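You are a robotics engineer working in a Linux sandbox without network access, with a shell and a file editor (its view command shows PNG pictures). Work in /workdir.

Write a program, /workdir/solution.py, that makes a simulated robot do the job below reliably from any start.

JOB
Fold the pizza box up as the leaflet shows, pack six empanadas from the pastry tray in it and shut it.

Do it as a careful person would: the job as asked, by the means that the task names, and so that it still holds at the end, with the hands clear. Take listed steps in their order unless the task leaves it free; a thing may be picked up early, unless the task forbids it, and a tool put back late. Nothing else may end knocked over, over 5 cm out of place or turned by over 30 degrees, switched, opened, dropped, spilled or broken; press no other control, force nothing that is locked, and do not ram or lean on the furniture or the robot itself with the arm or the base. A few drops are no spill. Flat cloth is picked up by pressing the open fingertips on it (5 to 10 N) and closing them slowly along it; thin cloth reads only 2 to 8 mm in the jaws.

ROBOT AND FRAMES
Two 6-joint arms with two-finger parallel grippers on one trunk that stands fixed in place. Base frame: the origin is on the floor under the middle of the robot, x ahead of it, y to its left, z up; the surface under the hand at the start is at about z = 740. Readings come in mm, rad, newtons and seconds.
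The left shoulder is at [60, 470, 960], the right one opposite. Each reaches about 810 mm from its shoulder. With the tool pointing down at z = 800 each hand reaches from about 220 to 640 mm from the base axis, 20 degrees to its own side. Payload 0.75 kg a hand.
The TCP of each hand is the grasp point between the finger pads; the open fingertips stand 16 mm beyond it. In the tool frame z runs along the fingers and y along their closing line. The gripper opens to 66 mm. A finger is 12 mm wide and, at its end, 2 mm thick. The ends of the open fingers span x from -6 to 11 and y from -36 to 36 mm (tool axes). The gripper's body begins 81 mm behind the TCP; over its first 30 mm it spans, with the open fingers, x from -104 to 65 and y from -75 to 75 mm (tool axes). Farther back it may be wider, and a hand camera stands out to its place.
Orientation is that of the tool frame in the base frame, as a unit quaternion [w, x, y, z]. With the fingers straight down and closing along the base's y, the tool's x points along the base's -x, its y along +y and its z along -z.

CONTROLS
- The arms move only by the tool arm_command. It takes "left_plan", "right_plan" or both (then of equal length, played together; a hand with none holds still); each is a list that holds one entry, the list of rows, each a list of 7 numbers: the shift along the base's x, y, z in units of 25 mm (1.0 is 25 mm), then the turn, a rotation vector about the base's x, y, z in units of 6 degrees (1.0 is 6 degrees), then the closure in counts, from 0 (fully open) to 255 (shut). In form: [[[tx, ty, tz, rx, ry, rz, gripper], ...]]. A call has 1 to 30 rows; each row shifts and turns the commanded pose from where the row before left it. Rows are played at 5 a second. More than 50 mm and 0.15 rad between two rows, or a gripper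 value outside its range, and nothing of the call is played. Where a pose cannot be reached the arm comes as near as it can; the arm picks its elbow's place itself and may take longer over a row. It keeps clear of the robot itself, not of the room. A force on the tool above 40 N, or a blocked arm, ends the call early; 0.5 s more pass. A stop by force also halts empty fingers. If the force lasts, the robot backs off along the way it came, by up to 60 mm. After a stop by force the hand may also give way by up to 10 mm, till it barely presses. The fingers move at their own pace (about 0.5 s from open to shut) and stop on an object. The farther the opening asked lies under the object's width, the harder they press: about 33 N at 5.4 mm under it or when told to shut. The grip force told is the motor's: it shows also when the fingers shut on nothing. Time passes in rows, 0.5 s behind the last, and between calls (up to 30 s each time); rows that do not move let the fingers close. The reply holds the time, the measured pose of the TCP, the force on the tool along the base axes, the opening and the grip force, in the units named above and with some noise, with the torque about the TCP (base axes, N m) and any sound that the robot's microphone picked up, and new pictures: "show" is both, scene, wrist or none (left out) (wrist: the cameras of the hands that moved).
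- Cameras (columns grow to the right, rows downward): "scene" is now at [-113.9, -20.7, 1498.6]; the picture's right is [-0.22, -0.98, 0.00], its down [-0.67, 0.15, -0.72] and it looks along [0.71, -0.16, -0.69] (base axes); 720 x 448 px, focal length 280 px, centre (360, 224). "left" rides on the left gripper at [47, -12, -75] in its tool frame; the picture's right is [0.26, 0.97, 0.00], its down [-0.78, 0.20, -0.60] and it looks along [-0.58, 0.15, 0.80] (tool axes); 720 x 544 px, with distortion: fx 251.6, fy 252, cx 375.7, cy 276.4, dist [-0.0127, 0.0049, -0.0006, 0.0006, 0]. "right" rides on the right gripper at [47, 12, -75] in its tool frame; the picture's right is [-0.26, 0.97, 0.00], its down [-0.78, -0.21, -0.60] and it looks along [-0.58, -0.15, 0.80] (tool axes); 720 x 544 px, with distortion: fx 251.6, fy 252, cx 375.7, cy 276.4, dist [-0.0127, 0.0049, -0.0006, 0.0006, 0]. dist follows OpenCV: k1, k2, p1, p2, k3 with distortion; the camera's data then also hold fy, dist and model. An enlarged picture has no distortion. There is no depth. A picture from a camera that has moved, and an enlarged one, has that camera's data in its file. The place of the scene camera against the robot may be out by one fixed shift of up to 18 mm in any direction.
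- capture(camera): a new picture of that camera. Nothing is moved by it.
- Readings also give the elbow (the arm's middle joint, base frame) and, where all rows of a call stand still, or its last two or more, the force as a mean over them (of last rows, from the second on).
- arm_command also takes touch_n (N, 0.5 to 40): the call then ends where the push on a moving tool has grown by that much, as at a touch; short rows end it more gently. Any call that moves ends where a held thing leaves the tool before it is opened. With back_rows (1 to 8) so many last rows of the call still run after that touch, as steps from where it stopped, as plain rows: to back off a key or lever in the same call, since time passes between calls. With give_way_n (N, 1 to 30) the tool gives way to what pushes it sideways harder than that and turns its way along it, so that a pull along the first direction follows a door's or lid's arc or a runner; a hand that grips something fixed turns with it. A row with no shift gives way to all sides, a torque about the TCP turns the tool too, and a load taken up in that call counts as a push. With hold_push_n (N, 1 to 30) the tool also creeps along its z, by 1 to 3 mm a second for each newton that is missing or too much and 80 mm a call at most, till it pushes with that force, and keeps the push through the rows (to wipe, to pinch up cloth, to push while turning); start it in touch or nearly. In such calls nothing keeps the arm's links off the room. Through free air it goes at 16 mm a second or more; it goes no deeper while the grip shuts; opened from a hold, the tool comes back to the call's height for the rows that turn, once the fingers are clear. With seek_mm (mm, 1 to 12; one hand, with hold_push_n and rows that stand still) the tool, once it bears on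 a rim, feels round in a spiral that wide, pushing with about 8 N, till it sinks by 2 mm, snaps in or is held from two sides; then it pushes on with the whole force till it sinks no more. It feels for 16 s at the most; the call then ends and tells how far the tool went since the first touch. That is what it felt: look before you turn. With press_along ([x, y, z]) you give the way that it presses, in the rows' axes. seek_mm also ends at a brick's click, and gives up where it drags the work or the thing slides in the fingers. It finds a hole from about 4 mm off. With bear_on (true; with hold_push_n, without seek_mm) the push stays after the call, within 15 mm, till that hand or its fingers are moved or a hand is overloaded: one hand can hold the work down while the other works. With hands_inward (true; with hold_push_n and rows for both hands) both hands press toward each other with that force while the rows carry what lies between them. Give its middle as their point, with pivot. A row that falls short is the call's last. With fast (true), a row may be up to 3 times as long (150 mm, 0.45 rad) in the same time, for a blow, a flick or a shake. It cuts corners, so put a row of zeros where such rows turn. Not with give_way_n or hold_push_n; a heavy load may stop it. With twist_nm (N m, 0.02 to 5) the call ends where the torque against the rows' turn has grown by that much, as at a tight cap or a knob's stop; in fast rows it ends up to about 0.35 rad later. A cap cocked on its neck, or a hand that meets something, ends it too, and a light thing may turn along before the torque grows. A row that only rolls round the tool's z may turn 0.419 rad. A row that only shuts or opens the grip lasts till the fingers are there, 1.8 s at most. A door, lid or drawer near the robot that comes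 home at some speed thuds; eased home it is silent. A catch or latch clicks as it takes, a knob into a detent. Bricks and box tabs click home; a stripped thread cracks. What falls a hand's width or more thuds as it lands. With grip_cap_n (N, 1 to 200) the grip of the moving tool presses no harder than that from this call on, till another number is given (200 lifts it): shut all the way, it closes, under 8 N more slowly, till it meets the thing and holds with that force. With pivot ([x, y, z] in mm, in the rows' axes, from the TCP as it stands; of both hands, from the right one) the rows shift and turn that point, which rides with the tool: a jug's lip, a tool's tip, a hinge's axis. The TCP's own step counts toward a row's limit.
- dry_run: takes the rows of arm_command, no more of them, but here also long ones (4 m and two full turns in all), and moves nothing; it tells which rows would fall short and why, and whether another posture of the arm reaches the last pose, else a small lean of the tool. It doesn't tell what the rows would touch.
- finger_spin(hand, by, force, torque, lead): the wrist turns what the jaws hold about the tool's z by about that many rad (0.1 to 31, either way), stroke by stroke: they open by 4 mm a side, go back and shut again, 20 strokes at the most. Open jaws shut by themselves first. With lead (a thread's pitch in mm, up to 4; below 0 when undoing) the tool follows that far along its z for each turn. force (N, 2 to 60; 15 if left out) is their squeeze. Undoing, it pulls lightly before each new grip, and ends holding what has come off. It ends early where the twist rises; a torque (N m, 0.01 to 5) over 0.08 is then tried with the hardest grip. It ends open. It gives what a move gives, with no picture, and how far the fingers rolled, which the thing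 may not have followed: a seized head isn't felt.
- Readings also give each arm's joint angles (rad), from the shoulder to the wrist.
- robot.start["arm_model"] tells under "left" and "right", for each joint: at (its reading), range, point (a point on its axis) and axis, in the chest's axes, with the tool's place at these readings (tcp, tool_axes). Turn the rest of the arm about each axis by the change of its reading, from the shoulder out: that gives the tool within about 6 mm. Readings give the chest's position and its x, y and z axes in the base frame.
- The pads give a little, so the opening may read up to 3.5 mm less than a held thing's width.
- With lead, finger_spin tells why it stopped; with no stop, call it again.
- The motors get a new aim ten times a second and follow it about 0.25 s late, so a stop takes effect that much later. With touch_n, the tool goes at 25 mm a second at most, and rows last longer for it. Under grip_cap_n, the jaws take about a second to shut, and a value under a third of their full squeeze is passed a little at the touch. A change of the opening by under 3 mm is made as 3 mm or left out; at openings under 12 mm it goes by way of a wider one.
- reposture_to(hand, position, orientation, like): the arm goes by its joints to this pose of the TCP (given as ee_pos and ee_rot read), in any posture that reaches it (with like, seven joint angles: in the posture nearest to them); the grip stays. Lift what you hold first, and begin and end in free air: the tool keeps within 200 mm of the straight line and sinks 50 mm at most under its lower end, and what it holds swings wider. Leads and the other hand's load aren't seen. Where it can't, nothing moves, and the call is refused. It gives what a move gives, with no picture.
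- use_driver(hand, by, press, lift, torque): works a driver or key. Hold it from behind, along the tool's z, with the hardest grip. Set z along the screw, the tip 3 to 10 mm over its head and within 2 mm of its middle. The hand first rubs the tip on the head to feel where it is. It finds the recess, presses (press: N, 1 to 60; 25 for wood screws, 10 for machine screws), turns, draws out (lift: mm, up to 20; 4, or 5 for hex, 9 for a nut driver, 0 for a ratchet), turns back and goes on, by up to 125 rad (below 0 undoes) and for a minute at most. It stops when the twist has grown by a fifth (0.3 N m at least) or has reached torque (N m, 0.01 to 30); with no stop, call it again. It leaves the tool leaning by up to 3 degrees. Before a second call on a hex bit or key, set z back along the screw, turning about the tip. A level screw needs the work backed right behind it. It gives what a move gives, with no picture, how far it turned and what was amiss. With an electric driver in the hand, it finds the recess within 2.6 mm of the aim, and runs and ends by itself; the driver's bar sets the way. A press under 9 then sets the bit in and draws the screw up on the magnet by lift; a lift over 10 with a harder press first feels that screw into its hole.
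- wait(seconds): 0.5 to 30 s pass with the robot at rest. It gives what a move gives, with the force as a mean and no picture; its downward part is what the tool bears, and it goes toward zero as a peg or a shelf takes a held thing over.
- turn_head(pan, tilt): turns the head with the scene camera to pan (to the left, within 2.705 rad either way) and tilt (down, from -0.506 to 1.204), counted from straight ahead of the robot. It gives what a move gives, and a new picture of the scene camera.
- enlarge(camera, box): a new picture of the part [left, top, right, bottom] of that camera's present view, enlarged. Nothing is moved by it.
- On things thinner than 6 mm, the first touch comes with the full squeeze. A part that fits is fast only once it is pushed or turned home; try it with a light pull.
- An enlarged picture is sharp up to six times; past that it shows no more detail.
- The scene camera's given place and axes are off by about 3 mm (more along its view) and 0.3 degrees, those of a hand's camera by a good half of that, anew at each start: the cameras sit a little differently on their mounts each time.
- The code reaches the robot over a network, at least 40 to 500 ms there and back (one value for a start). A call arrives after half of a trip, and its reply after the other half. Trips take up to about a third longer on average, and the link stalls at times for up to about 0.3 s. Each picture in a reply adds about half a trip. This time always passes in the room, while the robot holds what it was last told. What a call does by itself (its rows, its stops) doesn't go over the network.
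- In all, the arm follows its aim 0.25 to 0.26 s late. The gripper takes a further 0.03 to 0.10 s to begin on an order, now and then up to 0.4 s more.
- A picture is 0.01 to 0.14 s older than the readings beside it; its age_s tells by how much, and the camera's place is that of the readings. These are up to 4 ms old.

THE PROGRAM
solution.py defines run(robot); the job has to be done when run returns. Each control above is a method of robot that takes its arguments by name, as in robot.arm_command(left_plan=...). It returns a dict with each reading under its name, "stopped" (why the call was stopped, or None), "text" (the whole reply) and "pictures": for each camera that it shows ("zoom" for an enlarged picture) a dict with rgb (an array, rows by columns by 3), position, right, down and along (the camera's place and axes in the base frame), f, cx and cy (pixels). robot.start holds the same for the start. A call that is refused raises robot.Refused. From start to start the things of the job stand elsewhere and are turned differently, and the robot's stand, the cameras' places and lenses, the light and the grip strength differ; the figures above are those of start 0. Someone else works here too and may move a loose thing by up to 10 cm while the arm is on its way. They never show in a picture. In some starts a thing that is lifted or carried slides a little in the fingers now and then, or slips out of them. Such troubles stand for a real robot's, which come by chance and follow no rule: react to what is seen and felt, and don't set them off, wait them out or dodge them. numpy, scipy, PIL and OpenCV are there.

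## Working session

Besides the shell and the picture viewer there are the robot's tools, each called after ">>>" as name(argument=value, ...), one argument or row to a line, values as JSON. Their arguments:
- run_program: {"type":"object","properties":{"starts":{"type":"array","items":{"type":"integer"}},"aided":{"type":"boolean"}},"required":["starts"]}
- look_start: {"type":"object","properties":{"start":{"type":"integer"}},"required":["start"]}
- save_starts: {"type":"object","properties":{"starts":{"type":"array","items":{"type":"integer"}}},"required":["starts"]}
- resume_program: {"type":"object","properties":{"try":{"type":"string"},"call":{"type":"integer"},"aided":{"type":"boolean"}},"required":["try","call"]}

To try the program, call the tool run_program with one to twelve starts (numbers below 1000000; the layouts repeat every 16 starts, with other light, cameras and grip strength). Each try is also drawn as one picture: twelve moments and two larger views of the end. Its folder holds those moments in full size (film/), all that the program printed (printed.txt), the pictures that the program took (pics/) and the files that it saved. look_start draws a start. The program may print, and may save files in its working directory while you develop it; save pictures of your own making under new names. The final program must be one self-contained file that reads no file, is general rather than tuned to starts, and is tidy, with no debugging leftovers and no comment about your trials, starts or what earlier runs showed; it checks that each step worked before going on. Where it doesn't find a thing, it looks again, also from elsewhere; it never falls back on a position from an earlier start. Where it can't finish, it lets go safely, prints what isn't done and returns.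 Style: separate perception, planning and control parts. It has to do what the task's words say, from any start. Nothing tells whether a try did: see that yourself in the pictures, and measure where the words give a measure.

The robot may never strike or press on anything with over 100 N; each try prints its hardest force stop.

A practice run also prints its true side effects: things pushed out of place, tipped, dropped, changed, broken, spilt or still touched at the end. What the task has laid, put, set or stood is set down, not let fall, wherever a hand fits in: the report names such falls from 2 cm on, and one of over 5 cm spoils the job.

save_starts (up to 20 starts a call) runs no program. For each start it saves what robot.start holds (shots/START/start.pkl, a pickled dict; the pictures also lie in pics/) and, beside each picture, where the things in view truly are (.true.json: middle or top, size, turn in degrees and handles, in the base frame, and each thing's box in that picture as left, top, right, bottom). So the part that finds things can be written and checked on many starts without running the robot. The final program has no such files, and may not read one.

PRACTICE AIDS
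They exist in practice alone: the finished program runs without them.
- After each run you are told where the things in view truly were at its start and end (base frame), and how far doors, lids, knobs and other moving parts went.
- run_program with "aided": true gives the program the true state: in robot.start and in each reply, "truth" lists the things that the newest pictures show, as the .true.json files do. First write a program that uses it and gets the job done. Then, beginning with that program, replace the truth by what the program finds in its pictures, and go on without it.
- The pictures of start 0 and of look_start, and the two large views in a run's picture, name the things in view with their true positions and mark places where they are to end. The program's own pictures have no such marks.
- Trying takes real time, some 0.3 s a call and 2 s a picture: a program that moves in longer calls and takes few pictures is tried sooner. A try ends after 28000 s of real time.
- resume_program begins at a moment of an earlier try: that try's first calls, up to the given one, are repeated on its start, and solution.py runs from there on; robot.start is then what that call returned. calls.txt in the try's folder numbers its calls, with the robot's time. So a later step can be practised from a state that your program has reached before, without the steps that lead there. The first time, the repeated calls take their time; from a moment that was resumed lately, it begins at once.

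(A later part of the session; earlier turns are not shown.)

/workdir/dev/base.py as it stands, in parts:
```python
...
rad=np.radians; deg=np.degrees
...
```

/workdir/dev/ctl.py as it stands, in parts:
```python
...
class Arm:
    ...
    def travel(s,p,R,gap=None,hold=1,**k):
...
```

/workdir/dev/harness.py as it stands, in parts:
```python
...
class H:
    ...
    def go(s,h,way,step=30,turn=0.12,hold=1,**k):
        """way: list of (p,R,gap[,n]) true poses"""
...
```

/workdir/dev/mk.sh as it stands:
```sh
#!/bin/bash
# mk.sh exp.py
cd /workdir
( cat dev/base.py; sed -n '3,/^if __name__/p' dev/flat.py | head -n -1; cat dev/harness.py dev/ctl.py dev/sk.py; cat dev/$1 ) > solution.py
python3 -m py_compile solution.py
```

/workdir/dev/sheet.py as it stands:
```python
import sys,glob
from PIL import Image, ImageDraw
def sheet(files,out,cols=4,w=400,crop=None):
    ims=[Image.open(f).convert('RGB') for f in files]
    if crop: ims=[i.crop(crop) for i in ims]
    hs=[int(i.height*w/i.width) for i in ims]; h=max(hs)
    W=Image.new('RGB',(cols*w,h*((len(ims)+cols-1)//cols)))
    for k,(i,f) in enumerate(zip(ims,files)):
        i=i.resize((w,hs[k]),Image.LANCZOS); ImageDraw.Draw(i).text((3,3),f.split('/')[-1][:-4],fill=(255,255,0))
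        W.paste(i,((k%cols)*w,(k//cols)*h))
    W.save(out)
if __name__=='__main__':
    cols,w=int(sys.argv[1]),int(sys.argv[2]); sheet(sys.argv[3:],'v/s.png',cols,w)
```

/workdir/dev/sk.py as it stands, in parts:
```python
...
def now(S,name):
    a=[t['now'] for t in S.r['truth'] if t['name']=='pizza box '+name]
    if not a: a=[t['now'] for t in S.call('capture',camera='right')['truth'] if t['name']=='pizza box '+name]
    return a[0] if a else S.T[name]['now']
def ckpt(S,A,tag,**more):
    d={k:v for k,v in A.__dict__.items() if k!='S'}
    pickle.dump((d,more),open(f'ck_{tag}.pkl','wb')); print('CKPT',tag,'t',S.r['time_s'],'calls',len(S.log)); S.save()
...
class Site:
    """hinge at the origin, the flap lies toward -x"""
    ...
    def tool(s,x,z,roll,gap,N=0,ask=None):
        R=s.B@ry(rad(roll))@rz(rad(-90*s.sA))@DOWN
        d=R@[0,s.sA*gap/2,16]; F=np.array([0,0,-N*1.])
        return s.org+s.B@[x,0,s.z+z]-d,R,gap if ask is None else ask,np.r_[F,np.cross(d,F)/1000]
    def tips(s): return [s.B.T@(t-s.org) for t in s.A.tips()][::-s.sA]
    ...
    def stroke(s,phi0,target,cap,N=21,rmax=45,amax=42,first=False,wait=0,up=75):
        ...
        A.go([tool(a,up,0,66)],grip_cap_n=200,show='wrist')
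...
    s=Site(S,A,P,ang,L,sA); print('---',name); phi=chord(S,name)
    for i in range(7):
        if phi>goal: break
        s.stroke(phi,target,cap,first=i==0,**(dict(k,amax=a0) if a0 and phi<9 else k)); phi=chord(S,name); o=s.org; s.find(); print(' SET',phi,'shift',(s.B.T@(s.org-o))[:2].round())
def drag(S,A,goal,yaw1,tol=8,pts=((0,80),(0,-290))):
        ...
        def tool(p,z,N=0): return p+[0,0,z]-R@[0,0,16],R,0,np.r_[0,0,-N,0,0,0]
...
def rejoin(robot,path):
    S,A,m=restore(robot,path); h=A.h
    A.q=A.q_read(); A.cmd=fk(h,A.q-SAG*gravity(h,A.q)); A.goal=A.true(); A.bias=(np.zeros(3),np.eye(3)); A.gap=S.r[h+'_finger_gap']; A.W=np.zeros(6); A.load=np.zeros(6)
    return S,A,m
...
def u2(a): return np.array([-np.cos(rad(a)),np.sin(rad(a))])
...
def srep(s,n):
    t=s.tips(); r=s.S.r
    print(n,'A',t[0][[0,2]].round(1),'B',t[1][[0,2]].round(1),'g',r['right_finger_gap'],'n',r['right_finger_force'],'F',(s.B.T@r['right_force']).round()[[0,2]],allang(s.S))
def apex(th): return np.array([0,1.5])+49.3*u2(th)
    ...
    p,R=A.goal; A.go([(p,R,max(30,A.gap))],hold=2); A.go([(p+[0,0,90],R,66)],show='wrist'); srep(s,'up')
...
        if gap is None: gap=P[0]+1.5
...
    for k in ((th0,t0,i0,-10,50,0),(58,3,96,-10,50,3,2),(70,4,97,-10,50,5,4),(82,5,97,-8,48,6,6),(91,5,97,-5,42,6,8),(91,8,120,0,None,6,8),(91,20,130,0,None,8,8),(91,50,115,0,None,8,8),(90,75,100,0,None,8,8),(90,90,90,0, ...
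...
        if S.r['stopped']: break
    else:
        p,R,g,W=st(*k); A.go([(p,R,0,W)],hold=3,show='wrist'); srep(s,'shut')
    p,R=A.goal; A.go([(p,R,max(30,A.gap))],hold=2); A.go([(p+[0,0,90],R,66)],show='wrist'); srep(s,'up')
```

>>> resume_program(
  try="runs/030_start3",
  call=186,
  aided=true,
)

```text
start 3: the program ran to its end; ended at 541 s after 99 calls; force stops 0; side effects: none; picture: runs/033_start3/film.png
truly, at the start (base frame, mm): pizza box middle [447.0, -328.0, 741.0], turned -178.0 degrees; empanada middle [448.0, 58.0, 758.0], turned -75.0 degrees; pizza box inside top [447.0, -330.0, 743.0], turned -178.0 degrees; empanada middle [367.0, 41.0, 758.0], turned -81.0 degrees; empanada middle [529.0, 75.0, 758.0], turned -82.0 degrees; empanada middle [506.0, 189.0, 758.0], turned -76.0 degrees; empanada middle [343.0, 155.0, 758.0], turned -74.0 degrees; empanada middle [424.0, 172.0, 758.0], turned -80.0 degrees; pastry tray middle [437.0, 115.0, 746.0], turned -78.0 degrees; pizza box right front ear middle [291.0, -197.0, 741.0], turned to 0.0 degrees (shut 90.0, open 0.0); pizza box wall top middle [440.0, -164.0, 741.0], turned to -0.0 degrees (shut 90.0, open 0.0); pizza box inner wall middle [439.0, -137.0, 741.0], turned to 0.0 degrees (shut 90.0, open 0.0); pizza box front wall middle [442.0, -192.0, 741.0], turned to -0.0 degrees (shut 90.0, open 0.0); pizza box right side middle [296.0, -334.0, 741.0], turned to 0.0 degrees (shut 90.0, open 0.0); pizza box left front ear middle [592.0, -185.0, 741.0], turned to 0.0 degrees (shut 90.0, open 0.0); pizza box right back ear middle [302.0, -470.0, 741.0], turned to 0.0 degrees (shut 90.0, open 0.0)
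truly, at the end (base frame, mm): pizza box middle [411.0, -409.0, 742.0], turned -180.0 degrees; empanada middle [448.0, 58.0, 758.0], turned -75.0 degrees; pizza box inside top [411.0, -410.0, 743.0], turned -180.0 degrees; empanada middle [367.0, 41.0, 758.0], turned -81.0 degrees; empanada middle [529.0, 75.0, 758.0], turned -82.0 degrees; empanada middle [506.0, 189.0, 758.0], turned -76.0 degrees; empanada middle [343.0, 155.0, 758.0], turned -74.0 degrees; empanada middle [424.0, 172.0, 758.0], turned -80.0 degrees; pizza box inner wall middle [410.0, -238.0, 771.0], turned to 1.4 degrees (shut 90.0, open 0.0); pizza box front wall middle [410.0, -272.0, 742.0], turned to 0.2 degrees (shut 90.0, open 0.0); pizza box wall top middle [410.0, -247.0, 745.0], turned to 69.7 degrees (shut 90.0, open 0.0); pizza box left front ear middle [512.0, -297.0, 771.0], turned to 83.9 degrees (shut 90.0, open 0.0); pizza box right front ear middle [307.0, -296.0, 771.0], turned to 80.9 degrees (shut 90.0, open 0.0); pizza box left side middle [542.0, -408.0, 766.0], turned to 80.1 degrees (shut 90.0, open 0.0); pizza box right side middle [280.0, -409.0, 766.0], turned to 79.4 degrees (shut 90.0, open 0.0); pizza box left back ear middle [515.0, -520.0, 770.0], turned to 81.7 degrees (shut 90.0, open 0.0)
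truly, parts that move: pizza box right front ear turns from 90 (shut) to 0 (open) degrees: 0 at the start, 0 to 82.6 on the way, 80.9 at the end; pizza box wall top turns from 90 (shut) to 0 (open) degrees: -0 at the start, -0 to 118.7 on the way, 69.7 at the end; pizza box inner wall turns from 90 (shut) to 0 (open) degrees: 0 at the start, -1.1 to 14.3 on the way, 1.4 at the end; pizza box front wall turns from 90 (shut) to 0 (open) degrees: -0 at the start, -0.1 to 9.6 on the way, 0.2 at the end; pizza box right side turns from 90 (shut) to 0 (open) degrees: 0 at the start, 0 to 79.4 on the way, 79.4 at the end; pizza box left front ear turns from 90 (shut) to 0 (open) degrees: 0 at the start, -0.9 to 143.9 on the way, 83.9 at the end; pizza box right back ear turns from 90 (shut) to 0 (open) degrees: 0 at the start, 0 to 82.6 on the way, 82 at the end; pizza box left back ear turns from 90 (shut) to 0 (open) degrees: 82.4 at the start, 81.7 to 82.4 on the way, 81.7 at the end
```

```bash
cd /workdir; d=$(ls -d runs/* | tail -1); cat $d/out.txt; tail -3 $d/printed.txt; python3 dev/sheet.py 5 290 $(ls $d/pics/*right.png | tail -20)
```

```text
--- wall top
 land 1.4,2.7 F12 a=8 shut A 4.1,-1.2 r -2.5 g 58.3 n 4.4 F [-10.  16.] q5 50 rfe=80.9 lfe=84.4 rs=79.4 ls=80.1 | aim 55 roll A 6.9,-0.9 r 44.4 g 54.6 n 4.9 F [-5. 18.] q5 43 iw=14.3 wt=39.3 rbe=82.6 | SET 15.5353 shift [2. 0.]
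 land 0.6,-0.9 F5 a=10 shut A 11.0,-0.2 r -0.8 g 61.5 n 14.0 F [-2. 20.] q5 48 iw=-0.3 wt=16.5 | aim 70 roll A 9.0,0.1 r 44.5 g 51.1 n 5.1 F [-4. 18.] q5 44 iw=12.0 wt=56.9 | SET 28.1508 shift [ 2. -1.]
 land 1.6,-0.2 F8 a=14 shut A 16.0,-0.0 r -1.1 g 60.9 n 11.7 F [ 0. 21.] q5 47 iw=0.5 wt=28.4 | aim 78 roll A 12.3,0.2 r 37.1 g 48.7 n 6.1 F [-6. 17.] q5 39 iw=5.9 wt=54.8 | SET 31.4893 shift [10. -2.]
 land 3.0,-0.1 F12 land -1.5,-0.0 F10 a=16 shut A 14.4,-0.2 r -1.6 g 57.9 n 4.3 F [-1. 22.] q5 46 iw=0.9 wt=31.0 | aim 78 roll A 14.3,0.1 r 32.4 g 46.6 n 0.6 F [ 2. 21.] q5 37 iw=10.1 wt=69.1 | SET 39.940099999999994 shift [-1. -0.]
 land -0.2,0.1 F10 a=21 shut A 20.7,-0.1 r -0.9 g 57.6 n 3.2 F [-2. 22.] q5 45 iw=1.3 wt=41.0 | aim 78 roll A 21.4,-0.2 r 22.8 g 44.5 n 0.0 F [-0. 22.] q5 34 iw=8.3 wt=73.9 | SET 43.2278 shift [ 0. -0.]
CKPT top t 484.9 calls 48
in A [-54.8  23.1] B [-69.9   7.1] g 21.9 n 0.1 F [-7. -4.] iw=1 lfe=84 ls=80 rbe=82 rfe=80 rs=79 wt=42 box 412,-383,742 y1 t0
grip A [-61.3  16.3] B [-62.7  14.9] g 2.0 n 23.0 F [2. 0.] iw=1 lfe=84 ls=80 rbe=82 rfe=80 rs=79 wt=42 box 412,-383,742 y1 t0
(20, 50) A [-52.5  33.8] B [-54.4  33.1] g 2.0 n 22.9 F [-5. -3.] fw=5 iw=5 lbe=82 ls=80 rbe=82 rfe=80 rs=79 wt=57 box 411,-385,746 y1 t2
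(45, 60) A [-28.6  52.3] B [-30.6  52.8] g 2.1 n 23.0 F [-2. -2.] fw=9 iw=9 lbe=82 ls=80 rbe=82 rfe=80 rs=79 wt=80 box 414,-397,752 y2 t5
(68, 68) A [-3.5 57.4] B [-5.  58.9] g 2.1 n 23.0 F [-1.  1.] fw=10 iw=10 lfe=84 ls=80 rbe=82 rfe=80 rs=79 wt=107 box 413,-413,757 y1 t7
(80, 64) A [ 9.2 50.5] B [ 7.9 52.2] g 2.1 n 23.2 F [0. 2.] fw=10 iw=10 lfe=84 ls=80 rbe=82 rfe=80 rs=79 wt=116 box 412,-425,755 y2 t6
(92, 55) A [20.1 48.4] B [18.9 50.1] g 2.1 n 23.6 F [-1.  2.] fw=10 iw=10 lfe=84 ls=80 rbe=82 rfe=82 rs=79 wt=118 box 411,-436,754 y2 t6
held A [20.2 48.3] B [19. 50.] g 2.1 n 23.4 F [-1.  2.] fw=10 iw=10 lfe=84 ls=80 rbe=82 rfe=83 rs=79 wt=119 box 411,-436,754 y2 t6
out A [ -9.5 115.3] B [-31.3 118.3] g 22.0 n 0.1 F [ 1. -3.] iw=1 lfe=84 ls=80 rbe=82 rfe=81 rs=79 wt=70 box 411,-402,742 y0 t0
CKPT front t 514.3 calls 70
hover A [-91.4  56.8] B [-129.    83.2] g 46.0 n 0.0 F [-0.  2.] iw=1 lfe=84 ls=80 rfe=81 rs=79 wt=70 box 411,-402,742 y0 t0
(0.8, 70.9278, 0) A [-84.4  44.6] B [-121.8   71. ] g 45.8 n 0.2 F [-1.  2.] iw=1 lfe=84 ls=80 rfe=81 rs=79 wt=70 box 411,-402,742 y0 t0
(56, 62, 0) A [-16.2  76.5] B [-54.  102.7] g 46.0 n 0.1 F [-1. -3.] iw=1 lfe=84 ls=80 rbe=82 rfe=81 rs=79 wt=70 box 411,-409,742 y0 t0
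(68, 68, 0) A [ 8.8 72.4] B [-28.9  98.6] g 46.0 n 0.2 F [-0. -1.] iw=1 lfe=84 ls=80 rbe=82 rfe=81 rs=79 wt=70 box 411,-409,742 y0 t0
(80, 68, 2) A [29.9 63.2] B [-10.2  85.9] g 46.0 n 0.0 F [-0. -2.] iw=1 lfe=84 ls=80 rbe=82 rfe=81 rs=79 wt=70 box 411,-409,742 y0 t0
(91, 68, 4) A [43.7 58.8] B [-0.8 70.4] g 46.0 n 0.0 F [2. 1.] iw=1 lfe=84 ls=80 rbe=82 rfe=81 rs=79 wt=70 box 411,-409,742 y0 t0
(91, 82, 10) A [45.3 47.6] B [-0.7 47.4] g 46.0 n 0.0 F [2. 2.] iw=1 lfe=84 ls=80 rbe=82 rfe=81 rs=79 wt=70 box 411,-409,742 y0 t0
(91, 85, 30) A [46.3 36.6] B [ 9.2 36.4] g 37.1 n 0.0 F [-0.  2.] iw=1 lfe=84 ls=80 rbe=82 rfe=81 rs=79 wt=70 box 411,-409,742 y0 t0
(91, 86, 55) A [36.3 25. ] B [ 7.2 24.8] g 29.1 n 0.1 F [2. 1.] iw=1 lfe=84 ls=80 rbe=82 rfe=81 rs=79 wt=70 box 411,-409,742 y0 t0
(90, 88, 78) A [24.9 18.5] B [ 7.8 18.4] g 17.1 n 0.0 F [3. 2.] iw=1 lfe=84 ls=80 rbe=82 rfe=81 rs=79 wt=70 box 411,-409,742 y0 t0
(90, 90, 90) A [18.4 17.1] B [ 8.3 17. ] g 10.1 n 0.1 F [2. 2.] iw=1 lfe=84 ls=80 rbe=82 rfe=81 rs=79 wt=70 box 411,-409,742 y0 t0
shut A [13.2 16.8] B [13.2 16.8] g 0.0 n 17.5 F [2. 2.] iw=1 lbe=82 ls=80 rbe=82 rfe=81 rs=79 wt=70 box 411,-409,742 y0 t0
up A [ 43.9 108.3] B [-22.  108.1] g 65.9 n 0.0 F [ 0. -3.] iw=1 lbe=82 lfe=84 ls=80 rfe=81 rs=79 wt=70 box 411,-409,742 y0 t0
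CKPT lock t 540.5 calls 99
```

View /workdir/v/s.png

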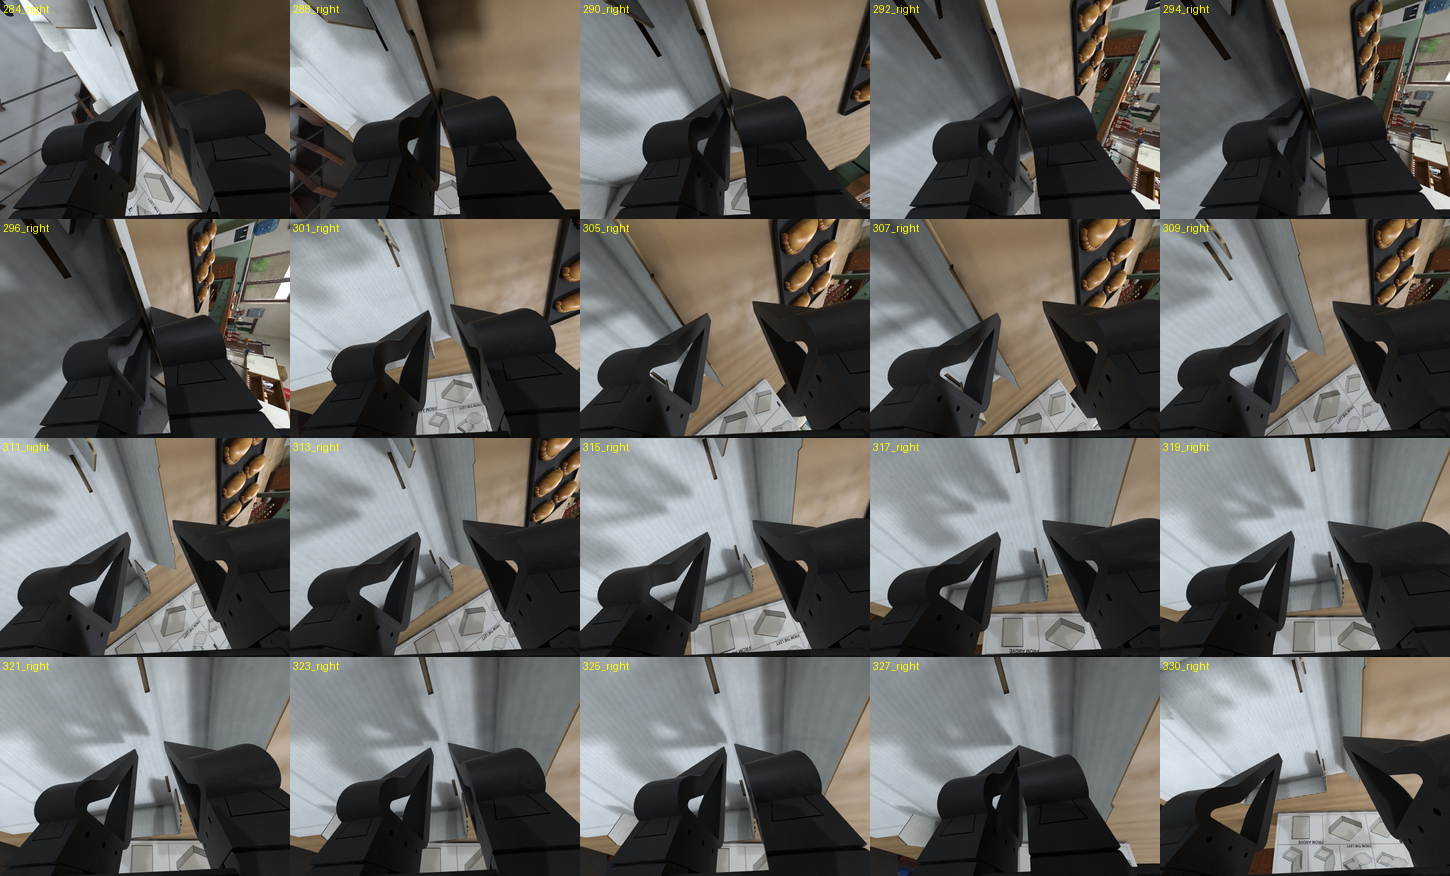

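```bash
cd /workdir; python3 - <<'EOF'
s=open('dev/sk.py').read()
s=s.replace("def chord(S,name): return now(S,name)+(.877*now(S,'inner wall') if name=='wall top' else 0)","def chord(S,name): return now(S,name)+(.877*now(S,'inner wall') if name=='wall top' else now(S,'wall top') if name=='inner wall' else 0)")
s=s.replace("def fold(S,A,name,P,ang,L,sA,cap,goal,target,**k):","def fold(S,A,name,P,ang,L,sA,cap,goal,target,a0=None,**k):")
s=s.replace("s.stroke(phi,target,cap,first=i==0,**k); phi","s.stroke(phi,target,cap,first=i==0,**(dict(k,amax=a0) if a0 and phi<9 else k)); phi")
s+='''def lock2(S,A,a=30):
    s=Site(S,A,(0,111.6),-90,52,-1); s.z=0; th0=now(S,'front wall'); t0=now(S,'wall top'); i0=now(S,'inner wall')
    def st(th,top,inn,roll,gap,N,dx=0,lift=0):
        o=th+top+inn; H2=apex(th)+6.6*u2(th+top); P=H2+a*u2(o)+1.5*u2(o-90)
        if o<200: P=P-1*u2(roll+180)
        if gap is None: gap=P[0]+1.5
        return s.tool(P[0]+dx-lift*.3,P[1]+lift,roll,gap,N)
    A.travel(*st(th0,t0,i0,-10,50,0,lift=50)[:3]); A.go([st(th0,t0,i0,-10,50,0,lift=12)],free=True,show='wrist'); srep(s,'hover')
    for k in ((th0,t0,i0,-10,50,0),(58,3,96,-10,50,3,2),(70,4,97,-10,50,5,4),(82,5,97,-8,48,6,6),(91,5,97,-5,42,6,8),(91,8,120,0,None,6,8),(91,20,130,0,None,8,8),(91,50,115,0,None,8,8),(90,75,100,0,None,8,8),(90,90,90,0,None,8,8)):
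        A.go([st(*k)],step=5,show='wrist',grip_cap_n=30); srep(s,k[:3])
        if S.r['stopped']: break
    else:
        p,R,g,W=st(*k); A.go([(p,R,0,W)],hold=3,show='wrist'); srep(s,'shut')
    p,R=A.goal; A.go([(p,R,max(30,A.gap))],hold=2); A.go([(p+[0,0,90],R,66)],show='wrist'); srep(s,'up')
'''
open('dev/sk.py','w').write(s)
EOF
cat > dev/e24.py <<'EOF'
def run(robot):
    S,A,_=rejoin(robot,'/workdir/runs/030_start3/ck_ears.pkl')
    fold(S,A,'inner wall',(0,167.5),-90,47,-1,12,84,146,a0=2.5,wait=8)
    ckpt(S,A,'top')
    if now(S,'wall top')>30: return
    fold(S,A,'front wall',(0,111.6),-90,57.5,-1,12,47,89,wait=8,up=105,amax=14)
    ckpt(S,A,'front')
    lock2(S,A)
    ckpt(S,A,'lock')
EOF
bash dev/mk.sh e24.py
```

```text
(no output)
```

>>> resume_program(
  try="runs/030_start3",
  call=186,
  aided=true,
)

```text
start 3: the program ran to its end; ended at 556 s after 105 calls; force stops 0; side effects: none; picture: runs/034_start3/film.png
truly, at the start (base frame, mm): pizza box middle [447.0, -328.0, 741.0], turned -178.0 degrees; empanada middle [448.0, 58.0, 758.0], turned -75.0 degrees; pizza box inside top [447.0, -330.0, 743.0], turned -178.0 degrees; empanada middle [367.0, 41.0, 758.0], turned -81.0 degrees; empanada middle [529.0, 75.0, 758.0], turned -82.0 degrees; empanada middle [506.0, 189.0, 758.0], turned -76.0 degrees; empanada middle [343.0, 155.0, 758.0], turned -74.0 degrees; empanada middle [424.0, 172.0, 758.0], turned -80.0 degrees; pastry tray middle [437.0, 115.0, 746.0], turned -78.0 degrees; pizza box right front ear middle [291.0, -197.0, 741.0], turned to 0.0 degrees (shut 90.0, open 0.0); pizza box wall top middle [440.0, -164.0, 741.0], turned to -0.0 degrees (shut 90.0, open 0.0); pizza box inner wall middle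 [439.0, -137.0, 741.0], turned to 0.0 degrees (shut 90.0, open 0.0); pizza box front wall middle [442.0, -192.0, 741.0], turned to -0.0 degrees (shut 90.0, open 0.0); pizza box right side middle [296.0, -334.0, 741.0], turned to 0.0 degrees (shut 90.0, open 0.0); pizza box left front ear middle [592.0, -185.0, 741.0], turned to 0.0 degrees (shut 90.0, open 0.0); pizza box right back ear middle [302.0, -470.0, 741.0], turned to 0.0 degrees (shut 90.0, open 0.0)
truly, at the end (base frame, mm): pizza box middle [409.0, -386.0, 742.0], turned -179.0 degrees; empanada middle [448.0, 58.0, 758.0], turned -75.0 degrees; pizza box inside top [409.0, -388.0, 743.0], turned -179.0 degrees; empanada middle [367.0, 41.0, 758.0], turned -81.0 degrees; empanada middle [529.0, 75.0, 758.0], turned -82.0 degrees; empanada middle [506.0, 189.0, 758.0], turned -76.0 degrees; empanada middle [343.0, 155.0, 758.0], turned -74.0 degrees; empanada middle [424.0, 172.0, 758.0], turned -80.0 degrees; pizza box inner wall middle [406.0, -266.0, 794.0], turned to 86.0 degrees (shut 90.0, open 0.0); pizza box wall top middle [406.0, -244.0, 784.0], turned to 25.5 degrees (shut 90.0, open 0.0); pizza box front wall middle [406.0, -260.0, 761.0], turned to 52.3 degrees (shut 90.0, open 0.0); pizza box right front ear middle [305.0, -276.0, 770.0], turned to 81.5 degrees (shut 90.0, open 0.0); pizza box left front ear middle [507.0, -273.0, 769.0], turned to 84.4 degrees (shut 90.0, open 0.0); pizza box right side middle [279.0, -389.0, 766.0], turned to 82.3 degrees (shut 90.0, open 0.0); pizza box left side middle [538.0, -384.0, 766.0], turned to 82.8 degrees (shut 90.0, open 0.0); pizza box right back ear middle [308.0, -500.0, 769.0], turned to 82.1 degrees (shut 90.0, open 0.0)
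truly, parts that move: pizza box right front ear turns from 90 (shut) to 0 (open) degrees: 0 at the start, 0 to 124 on the way, 81.5 at the end; pizza box wall top turns from 90 (shut) to 0 (open) degrees: -0 at the start, -0 to 57.3 on the way, 25.5 at the end; pizza box inner wall turns from 90 (shut) to 0 (open) degrees: 0 at the start, 0 to 148.7 on the way, 86 at the end; pizza box front wall turns from 90 (shut) to 0 (open) degrees: -0 at the start, -0.1 to 90.6 on the way, 52.3 at the end; pizza box right side turns from 90 (shut) to 0 (open) degrees: 0 at the start, 0 to 87.7 on the way, 82.3 at the end; pizza box left front ear turns from 90 (shut) to 0 (open) degrees: 0 at the start, 0 to 113.9 on the way, 84.4 at the end; pizza box right back ear turns from 90 (shut) to 0 (open) degrees: 0 at the start, 0 to 82.6 on the way, 82.1 at the end; pizza box left side turns from 90 (shut) to 0 (open) degrees: 80.1 at the start, 80 to 87.7 on the way, 82.8 at the end
```

```bash
cd /workdir; d=$(ls -d runs/* | tail -1); cat $d/out.txt; tail -3 $d/printed.txt; python3 dev/sheet.py 4 330 $(ls $d/pics/*right.png | tail -12)
```

```text
--- inner wall
 land 0.1,1.8 F11 a=2 shut A 1.6,-0.3 r -2.7 g 49.3 n 11.2 F [-7. 19.] q5 50 rfe=80.9 lfe=84.3 rs=79.4 ls=80.1 | aim 50 roll A 2.6,0.4 r 44.6 g 47.1 n 7.6 F [-2. 20.] q5 43 iw=38.3 wt=11.8 rbe=82.6 | SET 16.8 shift [0. 0.]
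 land 1.6,-0.2 F10 a=17 shut A 18.5,-0.1 r -1.1 g 62.7 n 11.6 F [-2. 21.] q5 48 iw=17.1 wt=0.2 | aim 79 roll A 15.3,0.1 r 44.5 g 47.3 n 4.6 F [-3. 19.] q5 44 iw=62.5 wt=10.6 | SET 32.7 shift [ 5. -2.]
 land 0.4,-0.2 F14 a=22 shut A 22.6,-0.0 r -0.9 g 60.0 n 9.6 F [-5. 20.] q5 47 iw=32.1 wt=1.1 | aim 135 roll A 23.3,-0.2 r 44.7 g 12.7 n 3.4 F [-0. 18.] q5 45 iw=138.5 wt=8.9 | SET 76.80000000000001 shift [ 2. -3.]
 land 0.7,0.2 F10 a=42 shut A 42.8,-0.2 r -1.2 g 51.7 n 0.0 F [-4. 18.] q5 44 wt=1.4 iw=75.4 | aim 146 roll A 41.6,-0.5 r 44.5 g 18.9 n 0.1 F [-2. 20.] q5 46 iw=148.7 wt=5.8 | SET 87.9 shift [ 1. -2.]
CKPT top t 455.4 calls 37
--- front wall
 land 1.1,2.2 F12 a=4 shut A 1.0,-0.9 r -2.5 g 58.7 n 5.2 F [-7. 18.] q5 44 wt=1.4 iw=86.8 | aim 51 roll A 0.9,-0.6 r 44.9 g 52.7 n 0.0 F [-3. 18.] q5 47 fw=15.1 iw=109.2 | SET 10.1 shift [ 4. -2.]
 land 1.3,-0.9 F12 a=5 shut A 6.9,0.1 r -1.1 g 62.0 n 11.4 F [-4. 22.] q5 42 fw=10.4 iw=86.6 | aim 60 roll A 5.1,0.4 r 44.6 g 54.5 n 5.4 F [-1. 20.] q5 47 fw=59.9 | SET 22.8 shift [1. 0.]
 land 1.6,-0.2 F12 a=9 shut A 10.5,-0.0 r -1.1 g 60.1 n 8.9 F [-4. 26.] q5 42 fw=23.3 | aim 76 roll A 11.4,0.3 r 44.4 g 50.5 n 1.2 F [ 2. 23.] q5 48 fw=79.2 rfe=86.7 lfe=87.1 rs=78.0 | SET 41.1 shift [-0.  1.]
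 land 2.6,0.3 F8 land 0.3,-0.1 F11 a=14 shut A 12.9,-0.2 r -1.5 g 53.4 n 3.3 F [ 2. 20.] q5 41 fw=41.0 rfe=80.9 lfe=84.3 | aim 89 roll A 14.0,0.2 r 33.4 g 40.6 n 0.1 F [ 5. 22.] q5 39 fw=89.0 rfe=89.6 lfe=89.4 | SET 50.7 shift [-1. -1.]
CKPT front t 532.0 calls 76
hover A [-18.6  78.5] B [-67.4  69.5] g 49.6 n 0.1 F [-1.  2.] fw=51 iw=86 lfe=84 ls=80 rbe=82 rfe=81 rs=78 wt=1 box 408,-380,742 y1 t0
(50.7, 1.1, 86.5) A [-15.8  66.4] B [-64.6  57.8] g 49.6 n 0.0 F [-1.  3.] fw=50 iw=89 lfe=84 ls=80 rbe=82 rfe=81 rs=78 wt=1 box 408,-380,742 y1 t0
(58, 3, 96) A [-2.6 60.4] B [-51.3  52. ] g 49.4 n 0.0 F [-4.  1.] fw=56 iw=103 lfe=84 ls=80 rbe=82 rfe=83 rs=78 wt=2 box 407,-383,741 y1 t0
(70, 4, 97) A [11.3 59.5] B [-37.5  51.2] g 49.5 n 0.0 F [-4.  4.] fw=70 iw=103 lfe=93 ls=80 rbe=82 rfe=102 rs=79 wt=2 box 407,-383,741 y1 t0
(82, 5, 97) A [26.2 55.3] B [-22.8  48.9] g 49.4 n 0.0 F [-4.  6.] fw=85 iw=102 lfe=114 ls=85 rbe=82 rfe=124 rs=86 wt=2 box 407,-383,741 y1 t0
(91, 5, 97) A [36.6 49. ] B [-4.1 45.6] g 40.8 n 0.0 F [-1.  1.] fw=85 iw=108 lfe=89 ls=83 rbe=82 rfe=89 rs=83 wt=4 box 407,-383,741 y1 t0
(91, 8, 120) A [30.2 38.6] B [ 4.5 38.8] g 25.7 n 17.4 F [-6.  6.] fw=90 iw=125 lfe=90 ls=85 rbe=82 rfe=90 rs=85 wt=7 box 407,-386,741 y1 t0
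(91, 20, 130) A [28.1 36.1] B [ 4.8 36.2] g 23.3 n 10.7 F [ 5. 19.] fw=90 iw=126 lfe=90 ls=85 rbe=82 rfe=90 rs=85 wt=13 box 407,-387,741 y1 t0
(91, 50, 115) A [23.1 31.4] B [ 4.1 31.5] g 19.0 n 12.5 F [ 3. 21.] fw=90 iw=126 lfe=90 ls=86 rbe=82 rfe=90 rs=86 wt=27 box 408,-386,741 y1 t0
(90, 75, 100) A [18.5 27.1] B [ 4.  27.2] g 14.5 n 10.3 F [ 4. 20.] fw=90 iw=124 lfe=90 ls=87 rbe=82 rfe=90 rs=87 wt=42 box 408,-386,741 y1 t0
(90, 90, 90) A [15.5 23.1] B [ 3.9 23.2] g 11.6 n 8.0 F [ 2. 14.] fw=90 iw=123 lfe=90 ls=87 rbe=82 rfe=90 rs=87 wt=51 box 409,-386,742 y1 t0
shut A [12.2 22. ] B [ 4.1 22. ] g 8.1 n 22.6 F [-0. 13.] fw=91 iw=122 lfe=90 ls=88 rbe=82 rfe=90 rs=88 wt=57 box 409,-386,742 y1 t0
up A [ 42. 109.] B [-24.  109.4] g 66.0 n 0.1 F [-0. -3.] fw=52 iw=86 lfe=84 ls=83 rbe=82 rfe=82 rs=82 wt=26 box 409,-386,742 y1 t0
CKPT lock t 556.2 calls 105
```

```bash
cd /workdir; cat > dev/e25.py <<'EOF'
def run(robot):
    S,A,_=rejoin(robot,'/workdir/runs/034_start3/ck_front.pkl'); a=30
    s=Site(S,A,(0,111.6),-90,52,-1); s.z=0; th0=now(S,'front wall'); t0=now(S,'wall top'); i0=now(S,'inner wall')
    def st(th,top,inn,roll,gap,N,dx=0,lift=0):
        o=th+top+inn; H2=apex(th)+6.6*u2(th+top); P=H2+a*u2(o)+1.5*u2(o-90)
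        if o<200: P=P-1*u2(roll+180)
        if gap is None: gap=P[0]+1.5
        return s.tool(P[0]+dx-lift*.3,P[1]+lift,roll,gap,N)
    A.travel(*st(th0,t0,i0,-10,50,0,lift=50)[:3]); A.go([st(th0,t0,i0,-10,50,0,lift=12)],free=True)
    A.go([st(*k) for k in ((th0,t0,i0,-10,50,0),(58,3,96,-10,50,3,2),(70,4,97,-10,50,5,4),(82,5,97,-8,48,6,6),(91,5,97,-5,42,6,8),(91,8,120,0,None,6,7),(91,20,130,0,None,8,6),(91,50,115,0,None,8,5),(90,75,100,0,None,8,5),(90,90,90,0,None,8,5))],step=5,grip_cap_n=40); srep(s,'down')
    p,R,g,W=st(90,90,90,0,None,8,5); A.go([(p,R,0,W)],hold=3); srep(s,'shut')
    tA=s.tips()[0]; xB=tA[0]-8.5; l=51-tA[2]
    for ro in (0,6,12,18,24,30):
        g=(8.5+l*np.sin(rad(ro)))/np.cos(rad(ro)); z=51-l*np.cos(rad(ro))-g*np.sin(rad(ro))
        A.go([s.tool(xB+8.5,z,ro,g,20,0)],step=5,show='wrist'); srep(s,ro)
    A.go([s.tool(xB+8.5,z,0,20)],grip_cap_n=200,hold=2); srep(s,'open')
    p,R=A.goal; A.go([(p,R,40)],hold=1); A.go([(p+[0,0,90],R,66)],show='wrist'); srep(s,'up')
    ckpt(S,A,'lock')
EOF
bash dev/mk.sh e25.py; grep -n " 53[12]\.[0-9] s" runs/034_start3/calls.txt
```

```text
261:261 532.0 s arm_command
262:262 532.1 s capture
263:263 532.2 s capture
```

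>>> resume_program(
  try="runs/034_start3",
  call=262,
  aided=true,
)

```text
start 3: the program ran to its end; ended at 555 s after 24 calls; force stops 2, the hardest at 49 N; side effects: none; picture: runs/035_start3/film.png
truly, at the start (base frame, mm): pizza box middle [447.0, -328.0, 741.0], turned -178.0 degrees; empanada middle [448.0, 58.0, 758.0], turned -75.0 degrees; pizza box inside top [447.0, -330.0, 743.0], turned -178.0 degrees; empanada middle [367.0, 41.0, 758.0], turned -81.0 degrees; empanada middle [529.0, 75.0, 758.0], turned -82.0 degrees; empanada middle [506.0, 189.0, 758.0], turned -76.0 degrees; empanada middle [343.0, 155.0, 758.0], turned -74.0 degrees; empanada middle [424.0, 172.0, 758.0], turned -80.0 degrees; pastry tray middle [437.0, 115.0, 746.0], turned -78.0 degrees; pizza box right front ear middle [291.0, -197.0, 741.0], turned to 0.0 degrees (shut 90.0, open 0.0); pizza box wall top middle [440.0, -164.0, 741.0], turned to -0.0 degrees (shut 90.0, open 0.0); pizza box inner wall middle [439.0, -137.0, 741.0], turned to 0.0 degrees (shut 90.0, open 0.0); pizza box front wall middle [442.0, -192.0, 741.0], turned to -0.0 degrees (shut 90.0, open 0.0); pizza box right side middle [296.0, -334.0, 741.0], turned to 0.0 degrees (shut 90.0, open 0.0); pizza box left front ear middle [592.0, -185.0, 741.0], turned to 0.0 degrees (shut 90.0, open 0.0); pizza box right back ear middle [302.0, -470.0, 741.0], turned to 0.0 degrees (shut 90.0, open 0.0)
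truly, at the end (base frame, mm): pizza box middle [411.0, -386.0, 742.0], turned -179.0 degrees; empanada middle [448.0, 58.0, 758.0], turned -75.0 degrees; pizza box inside top [411.0, -388.0, 743.0], turned -179.0 degrees; empanada middle [367.0, 41.0, 758.0], turned -81.0 degrees; empanada middle [529.0, 75.0, 758.0], turned -82.0 degrees; empanada middle [506.0, 189.0, 758.0], turned -76.0 degrees; empanada middle [343.0, 155.0, 758.0], turned -74.0 degrees; empanada middle [424.0, 172.0, 758.0], turned -80.0 degrees; pizza box inner wall middle [409.0, -259.0, 801.0], turned to 87.2 degrees (shut 90.0, open 0.0); pizza box wall top middle [409.0, -242.0, 783.0], turned to 1.3 degrees (shut 90.0, open 0.0); pizza box front wall middle [409.0, -259.0, 761.0], turned to 52.0 degrees (shut 90.0, open 0.0); pizza box right front ear middle [308.0, -275.0, 770.0], turned to 81.0 degrees (shut 90.0, open 0.0); pizza box left front ear middle [510.0, -274.0, 769.0], turned to 84.4 degrees (shut 90.0, open 0.0); pizza box right side middle [281.0, -388.0, 766.0], turned to 80.9 degrees (shut 90.0, open 0.0); pizza box left side middle [541.0, -384.0, 766.0], turned to 82.8 degrees (shut 90.0, open 0.0); pizza box right back ear middle [309.0, -500.0, 770.0], turned to 82.0 degrees (shut 90.0, open 0.0)
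truly, parts that move: pizza box right front ear turns from 90 (shut) to 0 (open) degrees: 0 at the start, 0 to 127.6 on the way, 81 at the end; pizza box wall top turns from 90 (shut) to 0 (open) degrees: -0 at the start, -0 to 11.8 on the way, 1.3 at the end; pizza box inner wall turns from 90 (shut) to 0 (open) degrees: 0 at the start, 0 to 148.7 on the way, 87.2 at the end; pizza box front wall turns from 90 (shut) to 0 (open) degrees: -0 at the start, -0.1 to 91.1 on the way, 52 at the end; pizza box right side turns from 90 (shut) to 0 (open) degrees: 0 at the start, 0 to 92.1 on the way, 80.9 at the end; pizza box left front ear turns from 90 (shut) to 0 (open) degrees: 0 at the start, 0 to 95.9 on the way, 84.4 at the end; pizza box right back ear turns from 90 (shut) to 0 (open) degrees: 0 at the start, 0 to 82.6 on the way, 82 at the end; pizza box left side turns from 90 (shut) to 0 (open) degrees: 80.1 at the start, 80 to 85.7 on the way, 82.8 at the end
```

```bash
cd /workdir; d=$(ls -d runs/* | tail -1); cat $d/out.txt; tail -3 $d/printed.txt; python3 dev/sheet.py 4 330 $(ls $d/pics/*right.png | tail -8)
```

```text
STOP  the force on the tool passed its limit at 49down A [30.4 52.5] B [ 0.5 52.4] g 29.9 n 1.3 F [1. 6.] fw=88 iw=104 lfe=89 ls=83 rbe=82 rfe=128 rs=92 wt=3 box 409,-385,741 y1 t0
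STOP  the force on the tool passed its limit at 46shut A [19.3 53.1] B [-8.8 53.7] g 28.1 n 1.9 F [-2.  4.] fw=84 iw=107 lfe=88 ls=83 rbe=82 rfe=119 rs=91 wt=3 box 415,-379,742 y0 t0
0 A [22.2 55.4] B [ 8.  55.5] g 14.2 n 23.3 F [-8. 16.] fw=91 iw=107 lfe=93 ls=83 rbe=82 rfe=123 rs=92 wt=1 box 410,-388,741 y1 t0
6 A [23.2 55.3] B [ 9.2 56.8] g 14.1 n 22.9 F [-6. 16.] fw=91 iw=106 lfe=96 ls=83 rbe=82 rfe=123 rs=92 wt=2 box 409,-389,741 y1 t0
12 A [17.2 57.2] B [17.2 57.2] g 0.0 n 17.0 F [-2. 12.] fw=85 iw=106 lfe=94 ls=84 rbe=82 rfe=89 rs=82 wt=4 box 409,-392,742 y1 t0
18 A [19.4 55.9] B [19.4 55.9] g 0.0 n 18.0 F [-1. 13.] fw=87 iw=111 lfe=94 ls=85 rbe=82 rfe=89 rs=83 wt=4 box 409,-392,741 y1 t0
24 A [19.3 55.3] B [19.3 55.3] g 0.0 n 17.4 F [-1. 20.] fw=88 iw=114 lfe=93 ls=86 rbe=82 rfe=89 rs=84 wt=4 box 409,-392,742 y1 t0
30 A [20.  54.1] B [20.  54.1] g 0.0 n 17.5 F [ 1. 18.] fw=88 iw=118 lfe=89 ls=84 rbe=82 rfe=89 rs=84 wt=4 box 409,-392,742 y1 t0
open A [18.2 57.5] B [-2.5 57.7] g 20.7 n 0.7 F [1. 5.] fw=72 iw=106 lfe=86 ls=83 rbe=82 rfe=86 rs=83 wt=3 box 412,-384,742 y1 t0
up A [ 44.3 143.7] B [-21.7 143.8] g 66.0 n 0.1 F [ 0. -3.] fw=52 iw=87 lfe=84 ls=83 rbe=82 rfe=81 rs=81 wt=1 box 411,-386,742 y1 t0
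CKPT lock t 554.7 calls 24
```

```bash
cd /workdir; cat dev/e19.py; cat dev/e18.py | head -30; grep -v "^ *$" runs/029_start3/out.txt | cut -c1-250 | head -40
```

```text
def run(robot):
    S,A,_=restore(robot,'/workdir/runs/028_start3/ck_side1.pkl')
    drag(S,A,np.array([430,-330]),0)
    fold(S,A,'right side',(-126.5,10),0,49.5,-1,12,77,135,wait=10)
    ckpt(S,A,'sides')
    ear(S,A,'right front ear',-1,1,145,1)
    ear(S,A,'right back ear',-1,-1,145,-1)
    drag(S,A,np.array([415,-330]),0)
    ckpt(S,A,'ears2')
    ear(S,A,'left back ear',1,-1,145,1)
    ear(S,A,'left front ear',1,1,145,-1)
    ckpt(S,A,'ears')
def run(robot):
    S,A,_=restore(robot,'/workdir/runs/025_start3/ck_cal.pkl')
    drag(S,A,np.array([425,-330]),0)
    fold(S,A,'left side',(126.5,60),180,49.5,1,11,77,135,wait=10)
    ckpt(S,A,'side1')
    fold(S,A,'right side',(-126.5,10),0,49.5,-1,11,77,135,wait=10)
    ckpt(S,A,'sides')
    ear(S,A,'right front ear',-1,1,145,1)
    ear(S,A,'right back ear',-1,-1,145,-1)
    S.save()
drag [ 405. -339.] 3.3
drag [ 425. -332.] 5.9
drag [ 426. -332.] 5.9
drag [ 426. -332.] 5.8
--- right side
 a=12 shut A 7.4,-0.0 r -2.2 g 58.3 n 6.4 F [-6. 22.] q5 19 ls=82.3 |STOP stopped in row 13 (right hand): the held thing left the tool; the commanded pose is now the measured one
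 aim 59 roll A 5.8,1.4 r 46.5 g 49.5 n 0.1 F [ 0. 12.] q5 81 rs=20.2 ls=82.1 | SET 20.2 shift [9. 0.]
 a=15 shut A 12.1,-0.0 r -0.6 g 58.4 n 4.8 F [-9. 22.] q5 23 rs=20.6 ls=82.1 | aim 81 roll A 17.0,1.0 r 44.8 g 44.8 n 0.0 F [-5. 14.] q5 82 rs=61.2 ls=81.8 | SET 32.8 shift [17.  4.]
 a=20 shut A 11.2,-1.1 r -0.0 g 56.1 n 0.7 F [-6. 22.] q5 26 ls=81.8 | aim 135 roll A 9.5,-0.2 r 46.5 g 6.8 n 0.1 F [-13.  21.] q5 85 rs=12.6 ls=81.8 |STOP stopped in row 10 (right hand): the force on the tool passed its limit at 45 N (the readings a
 SET 12.6 shift [ 9. -4.]
 a=14 shut A 10.2,-0.1 r -0.7 g 59.7 n 9.5 F [-4. 20.] q5 26 rs=12.8 ls=81.7 | aim 71 roll A 10.0,0.8 r 45.4 g 50.7 n 4.1 F [-11.  23.] q5 85 rs=70.1 ls=81.7 | SET 35.4 shift [0. 1.]
 a=21 shut A 18.9,-0.1 r -0.8 g 59.4 n 6.9 F [-0. 21.] q5 26 rs=36.0 ls=81.7 | aim 135 roll A 17.7,0.6 r 45.4 g 13.6 n 3.5 F [-11.  21.] q5 87 rs=135.5 rfe=-1.6 rbe=-1.6 ls=81.7 | SET 80.6 shift [-1.  1.]
CKPT sides t 253.1 calls 69
--- right front ear
rs=80.6 lfe=-1.0 rbe=-1.1 ls=81.7 box[460.0, -327.0, 742.0],-176.0,t0
rfe=138.1 rs=78.8 rbe=-1.1 lfe=-1.0 box[453.0, -340.0, 741.0],-180.0,t0 [4.4, 4.7, 1.8]
rfe=81.1 rs=79.3 lfe=-1.0 rbe=-1.1 ls=81.7 box[454.0, -338.0, 742.0],180.0,t0
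--- right back ear
rs=78.9 rfe=81.0 ls=81.7 box[456.0, -338.0, 742.0],-180.0,t0
rbe=141.1 rs=80.6 rfe=81.0 ls=81.7 box[447.0, -337.0, 741.0],-178.0,t0 [2.9, -0.5, 6.2]
rbe=82.8 rs=79.5 rfe=81.0 lbe=-1.0 ls=81.7 box[448.0, -335.0, 742.0],-178.0,t0
drag [ 448. -335.] 2.3
drag [ 417. -330.] 1.8
CKPT ears2 t 312.1 calls 95
--- left back ear
ls=81.6 rbe=82.7 lfe=-1.0 box[417.0, -330.0, 742.0],-178.0,t0
lbe=140.3 ls=80.0 rbe=82.6 lfe=-1.0 box[418.0, -322.0, 741.0],-180.0,t0 [-7.7, -2.1, 4.1]
lbe=82.4 ls=80.5 rbe=82.6 lfe=-0.9 rs=79.4 box[419.0, -322.0, 742.0],180.0,t0
--- left front ear
```

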